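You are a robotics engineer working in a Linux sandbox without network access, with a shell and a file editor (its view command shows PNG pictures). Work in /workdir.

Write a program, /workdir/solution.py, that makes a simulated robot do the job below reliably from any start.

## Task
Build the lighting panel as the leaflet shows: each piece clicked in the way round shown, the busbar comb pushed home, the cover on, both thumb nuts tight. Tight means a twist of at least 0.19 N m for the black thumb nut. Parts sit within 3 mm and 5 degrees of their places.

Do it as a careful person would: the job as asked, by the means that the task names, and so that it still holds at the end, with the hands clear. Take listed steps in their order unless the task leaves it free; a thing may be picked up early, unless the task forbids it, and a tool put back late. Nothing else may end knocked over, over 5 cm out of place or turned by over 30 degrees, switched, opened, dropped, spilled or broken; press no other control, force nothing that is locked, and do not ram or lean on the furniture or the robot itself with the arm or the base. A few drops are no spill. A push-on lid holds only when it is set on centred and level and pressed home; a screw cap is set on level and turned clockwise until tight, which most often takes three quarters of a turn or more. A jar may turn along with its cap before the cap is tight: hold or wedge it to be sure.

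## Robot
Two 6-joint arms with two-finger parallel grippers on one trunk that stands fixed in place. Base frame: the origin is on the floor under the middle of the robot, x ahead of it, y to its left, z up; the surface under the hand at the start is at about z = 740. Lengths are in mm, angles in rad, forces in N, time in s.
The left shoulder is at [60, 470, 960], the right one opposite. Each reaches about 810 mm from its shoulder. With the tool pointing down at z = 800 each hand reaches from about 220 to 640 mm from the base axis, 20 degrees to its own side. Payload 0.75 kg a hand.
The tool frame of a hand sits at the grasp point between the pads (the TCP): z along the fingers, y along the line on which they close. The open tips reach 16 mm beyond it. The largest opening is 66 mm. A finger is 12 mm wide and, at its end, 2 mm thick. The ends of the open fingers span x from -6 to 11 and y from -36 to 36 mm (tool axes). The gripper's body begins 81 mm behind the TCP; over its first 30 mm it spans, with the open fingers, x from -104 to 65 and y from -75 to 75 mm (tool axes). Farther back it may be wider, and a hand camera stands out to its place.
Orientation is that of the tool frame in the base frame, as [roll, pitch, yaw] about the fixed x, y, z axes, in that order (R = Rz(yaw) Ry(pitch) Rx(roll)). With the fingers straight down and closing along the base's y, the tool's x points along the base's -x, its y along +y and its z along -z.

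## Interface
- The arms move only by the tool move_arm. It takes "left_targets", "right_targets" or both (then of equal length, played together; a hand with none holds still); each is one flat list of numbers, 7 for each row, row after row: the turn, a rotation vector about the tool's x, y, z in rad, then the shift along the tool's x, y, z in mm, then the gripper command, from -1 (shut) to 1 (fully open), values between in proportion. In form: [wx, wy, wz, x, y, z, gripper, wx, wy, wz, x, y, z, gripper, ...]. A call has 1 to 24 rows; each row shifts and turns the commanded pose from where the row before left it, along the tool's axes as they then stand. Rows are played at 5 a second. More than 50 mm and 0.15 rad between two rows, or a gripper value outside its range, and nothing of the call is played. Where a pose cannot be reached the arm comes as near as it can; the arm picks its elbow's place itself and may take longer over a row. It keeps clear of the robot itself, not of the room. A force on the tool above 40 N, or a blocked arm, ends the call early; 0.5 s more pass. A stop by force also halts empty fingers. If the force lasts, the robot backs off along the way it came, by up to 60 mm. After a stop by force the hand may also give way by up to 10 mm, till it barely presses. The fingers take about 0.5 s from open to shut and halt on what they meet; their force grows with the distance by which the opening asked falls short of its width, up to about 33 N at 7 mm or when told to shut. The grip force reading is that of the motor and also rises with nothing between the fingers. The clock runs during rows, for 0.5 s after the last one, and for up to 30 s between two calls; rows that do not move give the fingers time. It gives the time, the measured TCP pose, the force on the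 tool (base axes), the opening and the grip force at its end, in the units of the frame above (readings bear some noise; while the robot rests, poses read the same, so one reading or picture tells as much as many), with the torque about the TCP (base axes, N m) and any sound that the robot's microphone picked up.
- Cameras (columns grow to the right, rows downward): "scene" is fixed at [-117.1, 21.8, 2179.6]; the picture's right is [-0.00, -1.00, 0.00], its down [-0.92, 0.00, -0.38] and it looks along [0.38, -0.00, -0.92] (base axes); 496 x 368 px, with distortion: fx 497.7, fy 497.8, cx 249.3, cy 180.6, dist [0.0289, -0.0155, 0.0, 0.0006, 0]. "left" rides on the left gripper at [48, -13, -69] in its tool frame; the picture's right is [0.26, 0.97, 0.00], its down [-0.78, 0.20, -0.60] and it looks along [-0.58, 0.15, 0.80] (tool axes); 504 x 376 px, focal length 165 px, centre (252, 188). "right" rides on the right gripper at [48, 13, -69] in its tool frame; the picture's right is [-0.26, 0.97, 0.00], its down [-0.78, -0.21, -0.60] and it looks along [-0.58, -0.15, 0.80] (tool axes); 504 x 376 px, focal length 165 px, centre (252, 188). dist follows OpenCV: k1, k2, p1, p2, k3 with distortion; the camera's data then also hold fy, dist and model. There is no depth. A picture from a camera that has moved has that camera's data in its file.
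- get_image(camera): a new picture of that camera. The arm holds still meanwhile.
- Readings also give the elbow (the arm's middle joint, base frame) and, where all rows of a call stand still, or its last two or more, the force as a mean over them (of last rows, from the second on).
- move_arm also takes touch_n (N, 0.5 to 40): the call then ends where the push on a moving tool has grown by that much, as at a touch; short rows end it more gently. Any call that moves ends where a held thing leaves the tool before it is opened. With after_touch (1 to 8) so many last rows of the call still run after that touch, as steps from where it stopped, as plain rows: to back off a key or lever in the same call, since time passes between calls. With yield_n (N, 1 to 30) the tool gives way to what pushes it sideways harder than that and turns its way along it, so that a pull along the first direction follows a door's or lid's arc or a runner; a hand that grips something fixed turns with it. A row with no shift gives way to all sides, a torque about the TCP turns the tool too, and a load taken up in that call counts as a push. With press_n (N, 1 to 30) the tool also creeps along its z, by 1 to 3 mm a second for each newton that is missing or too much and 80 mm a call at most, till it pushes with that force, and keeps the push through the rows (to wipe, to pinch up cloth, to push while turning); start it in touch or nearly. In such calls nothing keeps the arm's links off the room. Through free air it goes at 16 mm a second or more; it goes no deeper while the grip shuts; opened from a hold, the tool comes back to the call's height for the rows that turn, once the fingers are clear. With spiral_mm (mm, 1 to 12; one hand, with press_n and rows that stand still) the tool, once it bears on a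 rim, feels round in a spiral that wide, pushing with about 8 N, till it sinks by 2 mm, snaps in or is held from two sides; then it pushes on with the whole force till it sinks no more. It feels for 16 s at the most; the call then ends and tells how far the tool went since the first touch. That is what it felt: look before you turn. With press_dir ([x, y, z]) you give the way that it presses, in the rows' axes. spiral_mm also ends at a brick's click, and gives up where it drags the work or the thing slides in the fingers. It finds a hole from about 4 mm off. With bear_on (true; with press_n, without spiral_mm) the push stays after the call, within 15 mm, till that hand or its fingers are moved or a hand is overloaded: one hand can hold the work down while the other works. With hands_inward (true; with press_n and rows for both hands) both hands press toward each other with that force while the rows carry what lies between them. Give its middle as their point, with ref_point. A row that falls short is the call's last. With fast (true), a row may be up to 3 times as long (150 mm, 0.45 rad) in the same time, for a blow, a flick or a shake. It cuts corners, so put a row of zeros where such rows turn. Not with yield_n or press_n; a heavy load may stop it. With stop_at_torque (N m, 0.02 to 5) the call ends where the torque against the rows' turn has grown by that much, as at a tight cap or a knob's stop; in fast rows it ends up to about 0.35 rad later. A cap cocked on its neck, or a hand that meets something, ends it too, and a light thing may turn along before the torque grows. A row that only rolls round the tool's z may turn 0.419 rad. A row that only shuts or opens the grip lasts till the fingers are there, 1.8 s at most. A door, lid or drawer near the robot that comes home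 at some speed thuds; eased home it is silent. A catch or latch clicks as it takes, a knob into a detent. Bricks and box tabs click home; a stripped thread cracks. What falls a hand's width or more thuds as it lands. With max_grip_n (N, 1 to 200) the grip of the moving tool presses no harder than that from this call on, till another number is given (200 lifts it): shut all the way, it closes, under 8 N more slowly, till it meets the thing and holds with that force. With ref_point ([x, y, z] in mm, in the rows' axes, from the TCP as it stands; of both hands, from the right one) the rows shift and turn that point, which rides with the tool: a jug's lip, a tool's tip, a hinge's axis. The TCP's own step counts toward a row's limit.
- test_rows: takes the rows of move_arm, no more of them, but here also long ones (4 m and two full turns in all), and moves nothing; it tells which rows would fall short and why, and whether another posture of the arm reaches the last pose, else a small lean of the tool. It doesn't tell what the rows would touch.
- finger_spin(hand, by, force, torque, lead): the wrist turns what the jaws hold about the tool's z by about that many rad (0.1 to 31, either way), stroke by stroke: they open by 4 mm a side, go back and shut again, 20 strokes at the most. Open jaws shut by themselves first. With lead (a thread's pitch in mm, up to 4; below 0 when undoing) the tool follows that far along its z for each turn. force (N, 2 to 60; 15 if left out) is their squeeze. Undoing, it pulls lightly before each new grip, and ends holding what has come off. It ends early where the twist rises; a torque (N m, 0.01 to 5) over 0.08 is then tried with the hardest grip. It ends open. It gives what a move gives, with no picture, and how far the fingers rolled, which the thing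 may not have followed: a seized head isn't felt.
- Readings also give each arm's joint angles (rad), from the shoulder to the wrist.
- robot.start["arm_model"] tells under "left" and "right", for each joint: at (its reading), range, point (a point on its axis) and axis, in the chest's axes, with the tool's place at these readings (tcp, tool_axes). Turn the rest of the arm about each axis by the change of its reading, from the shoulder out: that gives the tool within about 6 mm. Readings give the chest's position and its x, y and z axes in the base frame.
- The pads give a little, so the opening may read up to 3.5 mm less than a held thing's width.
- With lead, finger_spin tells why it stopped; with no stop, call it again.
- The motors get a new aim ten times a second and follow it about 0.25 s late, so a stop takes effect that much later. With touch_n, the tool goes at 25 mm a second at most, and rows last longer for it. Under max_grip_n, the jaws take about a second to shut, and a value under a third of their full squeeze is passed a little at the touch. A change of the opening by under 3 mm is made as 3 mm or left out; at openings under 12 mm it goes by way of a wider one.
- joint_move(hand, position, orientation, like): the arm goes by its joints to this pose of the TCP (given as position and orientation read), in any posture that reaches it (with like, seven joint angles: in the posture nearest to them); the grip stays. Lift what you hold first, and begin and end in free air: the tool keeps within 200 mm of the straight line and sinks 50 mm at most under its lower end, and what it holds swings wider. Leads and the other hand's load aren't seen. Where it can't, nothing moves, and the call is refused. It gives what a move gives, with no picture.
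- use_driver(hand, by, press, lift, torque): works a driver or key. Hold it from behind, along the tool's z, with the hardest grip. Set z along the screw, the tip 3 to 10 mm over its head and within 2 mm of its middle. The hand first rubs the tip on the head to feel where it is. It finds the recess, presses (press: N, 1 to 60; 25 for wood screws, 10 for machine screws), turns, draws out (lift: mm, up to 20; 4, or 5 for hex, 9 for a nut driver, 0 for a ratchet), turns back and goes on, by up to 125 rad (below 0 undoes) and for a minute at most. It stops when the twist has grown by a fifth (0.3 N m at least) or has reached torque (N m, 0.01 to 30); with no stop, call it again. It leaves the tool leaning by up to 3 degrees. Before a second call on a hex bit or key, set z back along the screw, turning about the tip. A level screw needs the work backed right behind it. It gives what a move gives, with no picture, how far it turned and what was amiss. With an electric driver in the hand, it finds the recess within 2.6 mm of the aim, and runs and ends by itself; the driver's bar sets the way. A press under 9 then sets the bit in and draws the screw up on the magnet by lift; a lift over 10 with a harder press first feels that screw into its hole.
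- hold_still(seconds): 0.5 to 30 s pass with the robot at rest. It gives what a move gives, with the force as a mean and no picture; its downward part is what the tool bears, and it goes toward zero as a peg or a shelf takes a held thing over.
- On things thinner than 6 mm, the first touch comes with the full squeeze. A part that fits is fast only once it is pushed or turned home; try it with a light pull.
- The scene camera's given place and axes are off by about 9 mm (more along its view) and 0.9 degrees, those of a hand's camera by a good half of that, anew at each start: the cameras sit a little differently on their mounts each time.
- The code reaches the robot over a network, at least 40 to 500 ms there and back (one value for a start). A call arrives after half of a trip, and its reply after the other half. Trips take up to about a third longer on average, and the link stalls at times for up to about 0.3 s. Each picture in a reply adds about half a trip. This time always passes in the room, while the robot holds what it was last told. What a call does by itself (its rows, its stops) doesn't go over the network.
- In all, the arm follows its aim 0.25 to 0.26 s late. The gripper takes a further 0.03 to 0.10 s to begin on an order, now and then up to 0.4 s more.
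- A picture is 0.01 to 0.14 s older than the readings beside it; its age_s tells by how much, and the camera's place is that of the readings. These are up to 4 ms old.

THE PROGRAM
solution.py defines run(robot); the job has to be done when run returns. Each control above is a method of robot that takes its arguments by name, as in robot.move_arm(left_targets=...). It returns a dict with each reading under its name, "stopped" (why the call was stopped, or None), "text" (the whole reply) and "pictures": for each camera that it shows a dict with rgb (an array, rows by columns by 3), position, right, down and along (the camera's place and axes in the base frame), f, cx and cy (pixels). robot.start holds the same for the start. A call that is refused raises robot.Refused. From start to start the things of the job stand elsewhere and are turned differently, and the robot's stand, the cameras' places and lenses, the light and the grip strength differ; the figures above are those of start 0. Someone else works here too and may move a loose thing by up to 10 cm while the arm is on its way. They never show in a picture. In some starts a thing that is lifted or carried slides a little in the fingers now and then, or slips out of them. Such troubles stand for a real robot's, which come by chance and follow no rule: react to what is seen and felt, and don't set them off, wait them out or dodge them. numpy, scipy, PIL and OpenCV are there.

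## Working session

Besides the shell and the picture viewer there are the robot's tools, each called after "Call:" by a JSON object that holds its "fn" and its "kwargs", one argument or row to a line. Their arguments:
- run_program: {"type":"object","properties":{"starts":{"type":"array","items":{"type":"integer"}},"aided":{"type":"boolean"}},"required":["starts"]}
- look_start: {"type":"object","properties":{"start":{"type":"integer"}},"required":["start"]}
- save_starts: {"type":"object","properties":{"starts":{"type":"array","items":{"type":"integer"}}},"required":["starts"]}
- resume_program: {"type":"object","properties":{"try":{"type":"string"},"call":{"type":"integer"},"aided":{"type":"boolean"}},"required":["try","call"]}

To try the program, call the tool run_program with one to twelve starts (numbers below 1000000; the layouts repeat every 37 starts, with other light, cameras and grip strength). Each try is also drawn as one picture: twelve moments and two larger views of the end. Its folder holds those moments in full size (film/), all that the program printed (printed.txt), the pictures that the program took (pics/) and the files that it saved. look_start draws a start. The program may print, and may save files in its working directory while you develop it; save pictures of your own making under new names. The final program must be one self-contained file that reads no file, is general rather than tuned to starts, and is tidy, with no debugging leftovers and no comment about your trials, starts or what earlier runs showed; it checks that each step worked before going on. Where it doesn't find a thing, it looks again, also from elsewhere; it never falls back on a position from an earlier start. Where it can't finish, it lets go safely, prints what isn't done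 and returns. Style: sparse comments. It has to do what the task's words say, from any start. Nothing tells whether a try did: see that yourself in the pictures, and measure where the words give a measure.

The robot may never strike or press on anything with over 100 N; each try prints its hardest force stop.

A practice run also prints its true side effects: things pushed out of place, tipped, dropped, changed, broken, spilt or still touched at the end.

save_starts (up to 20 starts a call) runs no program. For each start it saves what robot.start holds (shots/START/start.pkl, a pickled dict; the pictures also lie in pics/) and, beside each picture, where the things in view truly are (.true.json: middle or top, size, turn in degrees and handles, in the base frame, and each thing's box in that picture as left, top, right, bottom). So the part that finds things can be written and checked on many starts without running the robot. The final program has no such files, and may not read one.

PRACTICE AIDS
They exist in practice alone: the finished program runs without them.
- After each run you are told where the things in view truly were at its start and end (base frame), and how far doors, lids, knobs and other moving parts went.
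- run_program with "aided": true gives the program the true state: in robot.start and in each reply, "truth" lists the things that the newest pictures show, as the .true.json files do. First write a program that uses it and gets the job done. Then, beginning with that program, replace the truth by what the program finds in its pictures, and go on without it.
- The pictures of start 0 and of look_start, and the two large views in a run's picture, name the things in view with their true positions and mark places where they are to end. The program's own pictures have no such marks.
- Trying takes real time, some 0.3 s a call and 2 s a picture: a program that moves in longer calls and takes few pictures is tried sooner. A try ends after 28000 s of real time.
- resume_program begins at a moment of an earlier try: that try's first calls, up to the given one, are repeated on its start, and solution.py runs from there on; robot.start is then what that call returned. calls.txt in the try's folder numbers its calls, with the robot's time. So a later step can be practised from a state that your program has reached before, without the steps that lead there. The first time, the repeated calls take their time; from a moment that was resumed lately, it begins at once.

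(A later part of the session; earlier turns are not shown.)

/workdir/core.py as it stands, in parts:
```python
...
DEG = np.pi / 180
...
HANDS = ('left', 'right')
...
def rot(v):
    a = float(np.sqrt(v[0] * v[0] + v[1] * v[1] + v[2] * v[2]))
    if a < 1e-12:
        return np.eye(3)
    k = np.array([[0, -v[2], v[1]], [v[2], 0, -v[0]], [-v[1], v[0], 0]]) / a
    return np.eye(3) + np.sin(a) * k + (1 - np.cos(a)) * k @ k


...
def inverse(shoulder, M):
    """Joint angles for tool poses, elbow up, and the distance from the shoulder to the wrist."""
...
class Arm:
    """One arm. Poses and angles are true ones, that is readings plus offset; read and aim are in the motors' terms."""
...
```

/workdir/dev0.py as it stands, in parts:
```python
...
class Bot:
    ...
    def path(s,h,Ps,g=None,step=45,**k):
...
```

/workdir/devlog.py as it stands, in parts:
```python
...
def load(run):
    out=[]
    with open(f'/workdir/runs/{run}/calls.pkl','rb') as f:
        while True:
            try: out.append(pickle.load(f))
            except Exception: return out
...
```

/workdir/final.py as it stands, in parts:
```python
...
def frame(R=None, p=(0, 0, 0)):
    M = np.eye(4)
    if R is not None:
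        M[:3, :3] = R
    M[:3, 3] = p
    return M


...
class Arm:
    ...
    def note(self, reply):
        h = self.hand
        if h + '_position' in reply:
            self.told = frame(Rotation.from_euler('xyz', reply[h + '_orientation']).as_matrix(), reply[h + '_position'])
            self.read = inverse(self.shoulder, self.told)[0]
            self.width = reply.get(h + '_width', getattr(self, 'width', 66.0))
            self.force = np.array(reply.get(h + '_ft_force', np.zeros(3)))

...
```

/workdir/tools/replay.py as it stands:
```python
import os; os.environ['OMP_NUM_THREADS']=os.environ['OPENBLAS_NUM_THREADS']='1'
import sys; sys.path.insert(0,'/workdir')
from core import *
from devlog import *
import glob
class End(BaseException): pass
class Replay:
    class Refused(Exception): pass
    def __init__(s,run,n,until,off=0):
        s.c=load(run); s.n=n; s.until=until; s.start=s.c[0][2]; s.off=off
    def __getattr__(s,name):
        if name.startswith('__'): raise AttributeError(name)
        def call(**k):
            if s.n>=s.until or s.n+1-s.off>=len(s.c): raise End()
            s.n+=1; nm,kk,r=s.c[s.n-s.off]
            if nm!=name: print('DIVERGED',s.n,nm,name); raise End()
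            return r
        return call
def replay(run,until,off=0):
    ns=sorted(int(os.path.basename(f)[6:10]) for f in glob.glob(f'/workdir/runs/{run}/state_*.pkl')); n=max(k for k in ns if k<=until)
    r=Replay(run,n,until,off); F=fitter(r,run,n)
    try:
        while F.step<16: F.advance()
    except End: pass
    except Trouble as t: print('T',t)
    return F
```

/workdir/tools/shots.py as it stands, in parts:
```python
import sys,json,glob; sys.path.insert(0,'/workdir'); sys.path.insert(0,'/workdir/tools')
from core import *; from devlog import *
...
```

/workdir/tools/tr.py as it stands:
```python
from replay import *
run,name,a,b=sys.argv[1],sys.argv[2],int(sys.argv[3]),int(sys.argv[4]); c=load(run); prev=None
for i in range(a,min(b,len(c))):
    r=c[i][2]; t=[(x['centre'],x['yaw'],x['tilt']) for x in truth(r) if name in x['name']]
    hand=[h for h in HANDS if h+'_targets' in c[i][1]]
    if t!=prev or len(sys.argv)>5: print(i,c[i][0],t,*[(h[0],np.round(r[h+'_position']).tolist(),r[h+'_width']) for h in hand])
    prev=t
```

```bash
cd /workdir; export OMP_NUM_THREADS=1 OPENBLAS_NUM_THREADS=1; cat > /tmp/h.py <<'E'
import sys; sys.path.insert(0,'/workdir/tools')
from replay import *
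import core
core.say=lambda *a:None
orig=Arm.jaws; k=[0]
def jaws(self,w,**o):
    orig(self,w,**o)
    if w==0:
        k[0]+=1
        if k[0]%int(sys.argv[3])==0: print(self.robot.n,self.hand[0],'lag',((inverse(self.shoulder,self.aim)[0]-self.read)/DEG).round(2),'aim-told',(self.aim-self.told)[:3,3].round(1),'el %.0f'%(self.read[2]/DEG))
Arm.jaws=jaws
F=replay(sys.argv[1],int(sys.argv[2]))
E
python /tmp/h.py 050_start13 1565 2; python /tmp/h.py 050_start13 1140 4
```

```text
Setback: the fingers missed the black thumb nut.
1197 r lag [-0.47 -0.39  1.09  0.39 -1.14  0.44] aim-told [-2.9 -2.3 -1.1] el 119
1228 r lag [-0.09 -2.13  1.62  0.25 -1.2  -0.1 ] aim-told [ 1.5  1.2 13.4] el 45
1241 r lag [-0.22 -2.11  1.81  0.16 -1.54 -0.08] aim-told [ 2.9  0.2 12.2] el 44
1253 r lag [-0.37 -2.1   1.9   0.2  -1.5  -0.21] aim-told [ 3.4 -1.1 11.7] el 44
1265 r lag [-0.3  -2.03  1.61  0.36 -1.35 -0.17] aim-told [ 3.   0.2 12.5] el 44
1280 r lag [-0.31 -2.12  1.32  0.36 -0.96 -0.03] aim-told [ 3.1  0.2 14.8] el 45
1292 r lag [-0.3  -2.29  1.7   0.33 -1.28  0.09] aim-told [ 3.   0.1 14.6] el 44
1304 r lag [-0.28 -2.18  1.48  0.21 -1.14 -0.05] aim-told [ 3.3  0.1 14.6] el 44
1316 r lag [-0.32 -2.28  1.68  0.28 -1.25 -0.24] aim-told [ 3.2 -0.2 14.6] el 44
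1333 r lag [-0.31 -1.71  1.74  0.19 -2.01 -0.18] aim-told [4.3 0.3 8.6] el 44
1345 r lag [-0.34 -1.75  1.38  0.15 -1.51 -0.24] aim-told [ 4.5  0.  10.8] el 44
1357 r lag [-0.32 -1.97  1.68  0.4  -1.78 -0.38] aim-told [ 3.9  0.9 11.6] el 44
1371 r lag [-0.28 -2.83  1.49  0.1  -1.31 -0.31] aim-told [ 5.1  1.2 21.2] el 42
1386 r lag [-0.32 -2.93  1.82  0.21 -1.17 -0.39] aim-told [ 3.9  0.  20.5] el 44
1400 r lag [-0.42 -2.82  1.81  0.28 -1.44 -0.34] aim-told [ 5.  -0.1 19.5] el 43
1412 r lag [-0.28 -2.57  1.8   0.16 -1.69 -0.26] aim-told [ 4.5  0.8 16.9] el 43
1425 r lag [ 0.06 -2.78  2.13  0.2  -1.63 -0.06] aim-told [ 1.1  2.6 17.4] el 43
1440 r lag [-0.24 -2.35  1.56  0.31 -1.14 -0.5 ] aim-told [ 2.8  0.7 16. ] el 44
1452 r lag [-0.24 -2.26  1.39  0.33 -1.01 -0.46] aim-told [ 2.8  0.8 15.9] el 44
1464 r lag [-0.23 -2.4   1.51  0.32 -1.02 -0.51] aim-told [ 2.7  0.7 16.7] el 44
1476 r lag [-0.24 -2.43  1.69  0.29 -1.26 -0.37] aim-told [ 2.9  0.6 16.1] el 44
Setback: the nut did not get tight.
1497 r lag [-0.18 -2.38  2.84  0.31 -1.95 -0.28] aim-told [1.5 0.3 9.6] el 32
1512 r lag [-0.46 -2.93  3.75  0.   -3.   -0.42] aim-told [ 5.5 -1.2 10.5] el 28
1526 r lag [-0.42 -2.83  2.91  0.24 -1.92 -0.57] aim-told [ 3.8 -1.1 13.9] el 32
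1538 r lag [-0.31 -2.93  2.72  0.24 -1.63 -0.38] aim-told [ 3.  -0.3 15.9] el 32
1550 r lag [-0.28 -2.58  1.97  0.25 -1.23 -0.52] aim-told [ 3.3  0.4 16.2] el 33
882 l lag [-0.05 -0.83 -0.53 -0.17  0.17 -0.22] aim-told [ 3.3 -3.3  9.7] el 81
907 l lag [-0.07 -0.99 -0.28 -0.26 -0.34 -0.22] aim-told [ 3.6 -4.   9.9] el 80
932 l lag [ 0.07 -1.26 -0.67 -0.34  0.08 -0.36] aim-told [ 5.2 -4.  14. ] el 80
956 l lag [ 0.07 -1.18 -0.73 -0.28  0.04 -0.2 ] aim-told [ 5.6 -4.  13.6] el 81
981 l lag [-0.02 -1.15 -0.58  0.01 -0.01 -0.7 ] aim-told [ 5.  -3.5 12.7] el 80
1005 l lag [-0.01 -1.09 -0.78 -0.16  0.07 -0.38] aim-told [ 5.4 -4.3 13.1] el 81
1030 l lag [ 0.08 -1.18 -0.59 -0.16 -0.02 -0.58] aim-told [ 5.3 -3.3 13. ] el 80
1054 l lag [ 0.05 -1.16 -0.58 -0.07  0.09 -0.44] aim-told [ 4.9 -3.  12.8] el 80
1079 l lag [ 0.03 -1.13 -0.64 -0.1   0.09 -1.01] aim-told [ 5.  -3.4 12.8] el 80
1103 l lag [ 0.09 -1.12 -0.63 -0.16  0.22 -0.6 ] aim-told [ 4.8 -2.8 12.7] el 80
1128 l lag [ 0.03 -1.11 -0.61 -0.19 -0.13 -0.71] aim-told [ 5.3 -3.9 12.5] el 80
```

```bash
cd /workdir; export OMP_NUM_THREADS=1 OPENBLAS_NUM_THREADS=1; cat > tools/drift.py <<'E'
from replay import *
def drift(run,show=False):
    c=load(run); out=[]
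    for h in HANDS:
        arm=Arm(type('R',(),{'start':c[0][2]}),h,None); aim=arm.aim; rec=[]
        for i,(nm,k,r) in enumerate(c[1:],1):
            arm.note(r)
            if nm=='joint_move' and k['hand']==h:
                aim=frame(Rotation.from_euler('xyz',k['orientation']).as_matrix(),k['position']); rec.append((i,'J'))
            if h+'_targets' in k:
                rows=np.reshape(k[h+'_targets'],(-1,7))
                for w in rows: aim=aim@frame(rot(w[:3]),w[3:6])
                if r['stopped'] or 'out of reach' in r['text']: aim=arm.told; rec.append((i,'S'))
                elif np.abs(arm.read-arm.home).max()<0.06 and np.abs(rows[:,3:6]).sum()>30: rec.append((i,np.round((aim-arm.told)[:3,3]).astype(int).tolist()))
        s=[x for j,x in enumerate(rec) if isinstance(x[1],str) or j%2==0]
        print(run,h,' '.join('%d:%s'%(i,v if isinstance(v,str) else ','.join(map(str,v))) for i,v in s))
for a in sys.argv[1:]: drift(a)
E
python tools/drift.py 050_start13 050_start0 050_start14
```

```text
050_start13 left 3:J 40:-1,0,9 107:-1,2,4 408:S 410:J 448:-3,0,5 531:-2,1,3
050_start13 right 1:J 31:-1,-2,3 43:-1,-1,8 64:-3,-3,3 121:-1,-2,4 268:S 271:J 327:0,-1,3 465:-2,-2,1 765:-4,-2,2 1566:S 1567:S 1568:S 1569:S
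050_start0 left 3:J 33:-2,2,4 56:-2,-1,9 93:-2,-1,8 161:0,2,3 311:-2,2,4 421:-3,1,4 744:-3,1,4
050_start0 right 1:J 29:-2,-3,4 43:-2,-1,9 59:-2,0,10 124:-1,-3,4 676:0,-2,2
050_start14 left 3:J 33:-2,1,3 54:-2,1,7 91:-3,1,2 504:S 510:J 538:-1,2,4
050_start14 right 1:J 30:-1,-2,4 48:-1,-2,4 71:-3,-1,4 465:0,-4,4 1181:0,-7,4
```

```bash
cd /workdir; export OMP_NUM_THREADS=1 OPENBLAS_NUM_THREADS=1; grep "step 12" -A42 runs/050_start1/log.txt | grep -v wide | cut -c1-130; grep -B6 "missed the black thumb" runs/050_start1/log.txt | cut -c1-130;  python tools/tr.py 050_start13 "nut" 1148 1160
```

```text
 == step 12 busbar comb call 535 view 72 cpu 99
  takeL fitL 30 cost 1.06 call 535 tilt 0.0 room 32.19
   look 0.6 [1047.9    0.9    0.2    1. ] [ 0.7 -1.5 -0.5 -0.1  0.1  0.2] 1861.31
   near [ 0.7  0.6  0.7  0.  -0.2 -0. ] [0. 0. 0. 0. 0. 0.]
   in width 12.7 13.6
   held 0.52 0.52 0.52 [ 0.2 -0.   0.  -1.   1.  -0.1] 12.7 10138.59
  fitL 210 cost 0.29 call 543 tilt 1.5 room 76.86
   held 0.51 0.51 0.51 [ 0.1  0.3  0.1  0.1 -1.  -0.1] 12.7 22632.12
   panel 0.55 [ 0.3 -0.7 -0.2 -0.4 -0.  -0.1] miss [ 0.2 -0.1 44.5  0.9  0.8 -0. ]
   hover [ 0  0 10] [ 0.2  0.5 11.7  0.3  0.1 -0.1]
   held 0.47 0.46 0.47 [-0.1 -0.   0.1  0.2 -0.   0.1] 12.7 33714.49
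   panel 0.48 [ 0.4 -0.3 -0.6 -0.3  0.2 -0. ] miss [ 0.7  0.5 11.9  0.5  0.3 -0.1]
   hover [0. 0. 8.] [ 0.4  0.2  8.1  0.2  0.7 -0.1]
   nudged [ 0.1  0.1  3.2  0.1  0.8 -0.2]
   bear 1.5 [ 0.   0.  -1.8] [ 1.5  0.5 -0.6  0.1  0.1 -0.1] [ 1.9 -2.2  7.8]
   bear 1.5 [ 0.   0.  -5.6] [ 1.6  0.8 -0.7  0.3 -0.1 -0.1] [-0.2  0.3 13.2]
   press left 0.54 [ 1.1 -0.8 -0.9 -0.1  0.8  0.1] [-3.5  0.2  0.1  0.  -0.4  0. ]
   pushed 8 [ 6.7 -4.2 -0.4] [  0.6 -12.5   1.3]
   pushed 14 [ 5.9 -4.  -1. ] [ -0.4 -19.2   2. ]
   pushed 20 [ 5.4 -3.8 -2.7] [ -0.5 -22.6   2.9]
   placed 0.45 0.15 0.51 [1306.     0.4    0.3    0.7] [-0.9 -5.   3.6 -1.1 -0.1  0.2]
  trouble at call 569
Setback: the comb did not go home.
  drag inf call 569
   look 0.73 [2821.1    0.7    0.7    0.9] [ 4.9 -2.5 -4.9 -0.2 -0.1 -0.3] 33714.49
   drag [-80.   0.   0.] [-1.2  0.2  1.   0.1  0.1  0. ] [-2.8  3.8  9.4]
   dragged [-88.4   1.4  -5.9   1.3   1.1  -0.2] [ 2.5 -4.6 -2.7]
   forget busbar comb [293.4 126.8 761.9]
  takeL fitL 30 cost 4.86 call 585 tilt 24.71 room 47.12
   look 0.73 [4292.6    0.9    0.9    1. ] [ 0.   0.6 -0.5 -0.2 -2.1 -0.1] 2563.11
   near [-0.5  0.1  0.4  0.7  0.5  0.1] [0. 0. 0. 0. 0. 0.]
   in width 17.4 13.6
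   forget busbar comb [343.4 124.6 763.3]
  trouble at call 593
Setback: the fingers missed the busbar comb.
  drag inf call 599
   look 0.65 [3789.6    0.9    0.9    1. ] [-1.2 -0.2 -0.3 -0.2  2.3 -0.1] 1657.64
   drag [ 0. 25.  0.] [ 1.7 -0.6  1.6 -0.2 -0.2 -0.2] [ 1.2 -0.1  7.9]
   dragged [ 2.4 26.6  1.2  0.3  0.1  0.1] [ 1.8 -4.8  2.6]
  takeL fitL 31 cost 1.85 call 611 tilt 17.12 room 22.91
  takeL fitL 147 cost 2.51 call 709 tilt 5.0 room 6.01
   look 0.66 [848.6   0.8   0.8   1. ] [-0.4  0.6  0.3  0.   0.   0. ] inf
   near [ 3.1 -6.1  9.6 -0.1 -0.1  0.2] [0. 0. 0. 0. 0. 0.]
   in width 0.0 25.6
   forget black thumb nut [338.8 -76.4 748.6]
  trouble at call 719
Setback: the fingers missed the black thumb nut.
1148 get_image [([421.0, -352.0, 748.0], -33.0, 0), ([475.0, 204.0, 802.0], -58.0, 0)]
1152 move_arm [([394.0, -401.0, 748.0], -32.0, 0), ([475.0, 204.0, 802.0], -58.0, 0)] ('r', [428.0, -356.0, 786.0], 39.6)
```

```bash
cd /workdir && ls && wc -l src/*.py
```

```text
__pycache__
base0.pkl
body.pkl
build.sh
core.py
core_050.py
dev0.py
devlog.py
final.py
final_049.py
fing.pkl
gt.pkl
hues.pkl
lay2.pkl
layouts.pkl
params.pkl
params0.pkl
pics
runs
shots
solution.py
src
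src_ctx10
src_ctx7
start0
sv4.pkl
tools
v
    93 src/10_geom.py
   119 src/20_shape.py
   115 src/30_parts.py
   216 src/40_view.py
    96 src/45_hand.py
   284 src/50_arm.py
   103 src/60_sight.py
   262 src/65_find.py
   367 src/70_bench.py
   235 src/80_plan.py
   233 src/90_job.py
   399 src/92_fit.py
  2522 total
```

```bash
cd /workdir && cat src/50_arm.py
```

```text
# ---------------------------------------------------------------- arms

UPPER, FORE, WRIST, CRANK = 300.0, 300.0, 199.8, 59.55
LOW = np.array([-2.6, -1.6, 0.24, -2.9, 0.13, -2.9])
HIGH = np.array([2.6, 1.215, 2.9, 2.9, 2.13, 2.9])
STIFFNESS = np.array([73, 260, 225, 54, 65, 22]) * 1000


def about_y(a):
    c, s, o = np.cos(a), np.sin(a), np.zeros_like(a)
    return np.stack([c, o, s, o, o + 1, o, -s, o, c], -1).reshape(*np.shape(a), 3, 3)


def about_z(a):
    c, s, o = np.cos(a), np.sin(a), np.zeros_like(a)
    return np.stack([c, -s, o, s, c, o, o, o, o + 1], -1).reshape(*np.shape(a), 3, 3)


def forward(shoulder, q):
    """Tool poses for rows of joint angles."""
    q = np.moveaxis(np.asarray(q, float), -1, 0)
    upper = about_z(q[0]) @ about_y(q[1])
    fore = upper @ about_y(q[2])
    M = np.zeros((*q.shape[1:], 4, 4))
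    M[..., :3, :3] = fore @ about_z(q[3]) @ about_y(q[4]) @ about_z(q[5])
    M[..., :3, 3] = shoulder + upper @ [CRANK, 0, UPPER] + fore[..., 2] * FORE + M[..., :3, 2] * WRIST
    M[..., 3, 3] = 1
    return M


def inverse(shoulder, M):
    """Joint angles for tool poses, elbow up, and the distance from the shoulder to the wrist."""
    w = M[..., :3, 3] - WRIST * M[..., :3, 2] - shoulder
    span, upper, bend = np.linalg.norm(w, axis=-1), np.hypot(CRANK, UPPER), np.arctan2(CRANK, UPPER)
    waist = np.arctan2(w[..., 1], w[..., 0])
    elbow = np.arccos(np.clip((span ** 2 - upper ** 2 - FORE ** 2) / (2 * upper * FORE), -1, 1))
    lean = np.arctan2(np.hypot(w[..., 0], w[..., 1]), w[..., 2]) - np.arctan2(FORE * np.sin(elbow), upper + FORE * np.cos(elbow))
    R = np.swapaxes(about_z(waist) @ about_y(lean + elbow), -1, -2) @ M[..., :3, :3]
    return np.stack([waist, lean - bend, elbow + bend, np.arctan2(R[..., 1, 2], R[..., 0, 2]),
                     np.arccos(np.clip(R[..., 2, 2], -1, 1)), np.arctan2(R[..., 2, 1], -R[..., 2, 0])], -1), span


def between(A, B, step=8.0, turn=0.05):
    """Poses along the straight way from A to B, without A."""
    t = gap(A, B)
    n = int(max(norm(t[:3]) / step, norm(t[3:]) / turn)) + 1
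    return np.array([twisted(A, t * k / n, A[:3, 3]) for k in range(1, n + 1)])


def off_stand(M):
    """Room between the hand and the plate that the arms stand on."""
    balls = np.array([(0, -35, 0, 15), (0, 35, 0, 15), (0, -55, -70, 27), (0, 55, -70, 27), (42, 0, -85, 33),
                      (-80, 0, -117, 34), (0, 0, -190, 42)])
    return ((spanned(M, balls[:, :3])[..., ::2] - [165, 847]).max(-1) - balls[:, 3]).min(-1)


class Trouble(Exception):
    """A step did not work out."""


class Changed(Trouble):
    """Things are not as the plan took them to be."""


class Arm:
    """One arm. Poses and angles are true ones, that is readings plus offset; read and aim are in the motors' terms."""

    def __init__(self, robot, hand, listen):
        self.robot, self.hand, self.listen = robot, hand, listen
        self.side = 1 if hand == 'left' else -1
        self.shoulder = np.array([60.0, 470.0 * self.side, 960.0])
        self.offset, self.root = np.zeros(6), self.shoulder
        self.note(robot.start)
        self.aim, self.grip, self.adrift = self.commanded(self.read), 1.0, True
        self.learnt, self.known = np.zeros((2, 6)), np.zeros((2, 6), bool)
        self.load = self.hold = self.taken = self.span = self.misfit = None
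        self.home = np.array([-1.6 * self.side, -0.4, 1.8, 0, 1.7, 0])

    def note(self, reply):
        h = self.hand
        if h + '_position' in reply:
            self.told = frame(Rotation.from_euler('xyz', reply[h + '_orientation']).as_matrix(), reply[h + '_position'])
            self.read = inverse(self.shoulder, self.told)[0]
            self.width = reply.get(h + '_width', getattr(self, 'width', 66.0))
            self.force = np.array(reply.get(h + '_ft_force', np.zeros(3)))

    @property
    def q(self):
        return self.read + self.offset

    @property
    def pose(self):
        return self.place(self.q)

    @property
    def away(self):
        return np.abs(self.q - self.home).max() > 0.05

    @property
    def emptied(self):
        return self.load is not None and not self.span[0] < self.width < self.span[1]

    def place(self, q):
        return forward(self.root, q)

    def solve(self, M):
        return inverse(self.root, M)[0]

    def hide(self, view):
        """Marks the pixels that this arm covers."""
        q, tool = self.q, self.pose
        elbow = self.root + about_z(q[0]) @ about_y(q[1]) @ [CRANK, 0, UPPER]
        joints = [self.root - Z * 130, self.root, elbow, *apply(tool, [Z * -WRIST, Z * -100, Z * 15])]
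        radii = np.array([100, 65, 65, 55, 110, 50])
        s = np.arange(0, 5.01, 0.125)
        balls = np.array([np.interp(s, range(6), c) for c in np.transpose(joints)]).T - view.pose[:3, 3]
        rays = view.rays(np.mgrid[3:view.size[1]:6, 3:view.size[0]:6].reshape(2, -1)[::-1].T)
        along = np.maximum(rays @ balls.T, 0) / np.linalg.norm(rays, axis=1)[:, None]
        covered = ((balls ** 2).sum(1) - along ** 2 < np.interp(s, range(6), radii) ** 2).any(1)
        view.hidden |= cv2.resize(np.uint8(covered).reshape(len(range(3, view.size[1], 6)), -1), view.hidden.shape[::-1])

    def room(self, M):
        """How far the poses lie within the arm's reach and joint ranges, roughly in mm."""
        q, span = inverse(self.root, M)
        q = q - self.offset
        ranges = (np.minimum(q - LOW, HIGH - q) * [100, 300, 300, 100, 100, 100]).min(-1)
        return np.min([ranges, 601 - span, span - 200, off_stand(M)], axis=0)

    def raised(self, q, rise):
        """These joint angles with the wrist lifted, drawn in where the reach ends."""
        if not rise:
            return q
        M = shifted(self.place(q), Z * rise)
        wrist = M[:3, 3] - WRIST * M[:3, 2] - self.root
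        level = min(norm(wrist[:2]), np.sqrt(max(598 ** 2 - wrist[2] ** 2, 0)))
        M[:2, 3] += unit(wrist[:2]) * level - wrist[:2]
        lifted = self.solve(M)
        return np.clip(lifted if np.abs(lifted - q).max() < 1 else np.r_[lifted[:3], q[3:]], LOW + self.offset, HIGH + self.offset)

    def commanded(self, angles):
        return forward(self.shoulder, angles)

    def lead(self, angles, way):
        """By how much the aim must lead joints that travel this way (-1 to 1), for their friction and sag."""
        fore = about_y(angles[1] + angles[2])
        axes = np.array([fore[:, 2], (fore @ about_z(angles[3]))[:, 1]])
        tool = fore @ about_z(angles[3]) @ about_y(angles[4])[:, 2]
        reach = np.sin(angles[1] + 0.2) + fore[0, 2] + 0.5 * tool[0]
        sag = np.r_[0, 0.1 + 0.66 * reach, 0.52, axes @ np.cross(Z, tool) * [0.4, 0.25] - [0, 0.08], 0]
        band = np.array([0.2, 0.2 + 0.28 * reach, 0.34, 0.1, 0.1, 0.24])
        return (band * way - sag) * DEG + self.learnt[0] * (1 - way) / 2 + self.learnt[1] * (1 + way) / 2

    def learn(self, travel):
        """Notes the lag of joints that have just travelled, or that lag more than was thought possible."""
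        lag = inverse(self.shoulder, self.aim)[0] - self.read
        for k, way in enumerate(BOTH):
            news = np.clip(lag - self.lead(self.read, way * np.ones(6)), -0.012, 0.012)
            shown = (travel * way > 0) | (news * way > 0)
            self.learnt[k] += news * shown * np.where(self.known[k], 0.6, 1)
            self.learnt[1 - k] += news * shown * ~self.known.any(0)
            self.known[k] |= shown

    def rows(self, aims):
        rows, A = [], self.aim
        for goal in aims:
            for B in between(A, goal, 48, 0.145):
                step = np.r_[rotvec(A[:3, :3].T @ B[:3, :3]), (B - A)[:3, 3] @ A[:3, :3]]
                rows.append(([*np.where(np.abs(step) < 1e-9, 0, step), self.grip], B))
                A = B
        return rows

    def play(self, aims, rest=3, **options):
        """Plays commanded poses and lets the joints come to rest."""
        rows = self.rows([*aims, *[aims[-1]] * rest])
        for k in range(0, len(rows), 24):
            some, before = rows[k:k + 24], self.aim
            reply = self.robot.move_arm(**{self.hand + '_targets': [float(v) for row, _ in some for v in row]}, **options)
            self.listen(reply)
            self.aim = some[-1][1]
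            why = reply['stopped'] or ('out of reach' if 'out of reach' in reply['text'] else None)
            if why:
                way = np.concatenate([between(A, B, 0.5) for A, B in itertools.pairwise([before] + [B for _, B in some])])
                on_line = way[np.linalg.norm(way[:, :3, 3] - self.told[:3, 3], axis=1).argmin()]
                self.aim, self.adrift = on_line if 'line' in why else self.told, True
                if 'left the tool' in why:
                    self.span = 0, 0
                if not self.emptied:
                    raise Trouble('the %s arm was stopped: %s' % (self.hand, why))
            if self.emptied:
                raise Changed('the %s slipped' % self.load.kind.name)

    def follow(self, path, pace=1.0, force=np.zeros(3), **options):
        """Travels through these joint angles, easing in and out; the fingertips may push with a force meanwhile."""
        self.learnt[:], self.known[:] = 0, False
        path = np.vstack([self.q, path]) - self.offset
        path = np.vstack([np.linspace(a, b, 2 + int(np.abs(b - a).max() / 0.02))[:-1] for a, b in itertools.pairwise(path)] + [path[-1]])
        poses = self.commanded(path)
        cost = np.maximum(np.linalg.norm(np.diff(poses[:, :3, 3], axis=0), axis=1) / 36,
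                          np.linalg.norm(np.diff(poses[:, :3, :3], axis=0), axis=(1, 2)) / 0.17)
        along = np.r_[0, np.cumsum(cost + 1e-9)] / pace
        marks = [along[-1]]
        while True:
            step = min(1.0, 0.15 + 0.8 * (along[-1] - marks[-1]), 0.3 + 0.5 * marks[-1])
            if marks[-1] - step < 0.05:
                break
            marks.append(marks[-1] - step)
        stops = np.array([np.interp(marks[::-1], along, joint) for joint in path.T]).T
        way, last, aims = np.zeros(6), self.read, []
        for angles in stops:
            moved = np.abs(angles - last) > 0.1 * DEG
            way, last = np.where(moved, np.sign(angles - last), way), np.where(moved, angles, last)
            aims.append(angles + self.lead(angles, way) + self.winding(angles + self.offset, TIP, force))
        self.play(self.commanded(aims), **options)
        self.learn(way * (np.abs(path[-1] - path[max(0, len(path) - 8)]) > DEG))

    def nudge(self, goal, point, **options):
        """One plain shift that takes a point of the tool to the goal, allowing for the play of the joints."""
        before, aim = self.read, self.aim
        low, high = self.lead(before, -np.ones(6)), self.lead(before, np.ones(6))
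        for _ in range(90):
            angles = inverse(self.shoulder, aim)[0]
            miss = goal - apply(self.place(np.clip(before, angles - high, angles - low) + self.offset), point)
            if norm(miss) < 0.15:
                break
            aim = shifted(aim, unit(miss) * max(0.2, 0.5 * norm(miss)))
        self.play(between(self.aim, aim, 12), **options)
        self.learn((self.read - before) * (np.abs(self.read - before) > 0.12 * DEG))

    def settle(self, M, point=(0, 0, 0), within=(1.0, 1.0, 1.0), tries=5, **options):
        """Steps until a point that rides with the tool is in place."""
        goal = apply(M, point)
        for _ in range(tries):
            if norm((goal - apply(self.pose, point)) / within) < 1:
                break
            self.nudge(goal, point, **options)

    def winding(self, q, point, force):
        J = (self.place(q + np.eye(6) * 1e-5) - self.place(q)) @ np.r_[point, 1] * 1e5
        return np.asarray(force) @ J[:, :3].T / STIFFNESS

    def bear(self, M, point, forces, **options):
        """Winds the soft joints up so that a point of the tool, held at M, pushes with these forces in turn."""
        q, windings = self.solve(M) - self.offset, self.winding(self.solve(M), point, forces)
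        self.learnt[:], self.known[:] = 0, False
        self.play(self.commanded([q + self.lead(q, np.clip(w / (0.1 * DEG), -1, 1)) + w for w in windings]), **options)

    def relax(self):
        """Unwinds the joints where they stand."""
        self.bear(self.pose, TIP, [np.zeros(3)], rest=1)

    def line(self, M, pace=0.5, **options):
        self.follow(self.solve(between(self.pose, M)), pace, **options)

    def push(self, shift, step=10, **options):
        """Shifts the commanded pose as it stands."""
        self.play(between(self.aim, shifted(self.aim, shift), step), **options)

    def jaws(self, width, **options):
        self.grip = float(np.clip(width / 33 - 1, -1, 1))
        self.play([self.aim], **options)

    def roll(self, by, step=0.2):
        """Rolls about the tool's z and gives the torque against it at the end."""
        n = int(abs(by) / step) + 1
        rows = [0, 0, float(by) / n, 0, 0, 0, self.grip] * n + [0, 0, 0, 0, 0, 0, self.grip] * 2
        reply = self.robot.move_arm(**{self.hand + '_targets': rows})
        self.listen(reply)
        self.aim = self.aim @ frame(rot(Z * by))
        if reply['stopped']:
            self.aim, self.adrift = self.told, True
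            raise Trouble('the %s arm was stopped: %s' % (self.hand, reply['stopped']))
        return -self.told[:3, 2] @ reply[self.hand + '_torque']

    def anchor(self):
        """Makes the commanded pose a known one again; for free air only."""
        if self.adrift:
            q = self.read
            M = self.commanded(q + self.lead(q, np.zeros(6)))
            like = np.array([q[0], q[1], 0, q[2], q[3], q[4], q[5]]) * [-self.side, 1, 1, 1, -self.side, 1, -self.side]
            self.listen(self.robot.joint_move(hand=self.hand, position=M[:3, 3].tolist(), like=like.tolist(),
                                              orientation=Rotation.from_matrix(M[:3, :3]).as_euler('xyz').tolist()))
            self.aim, self.adrift = M, False
```

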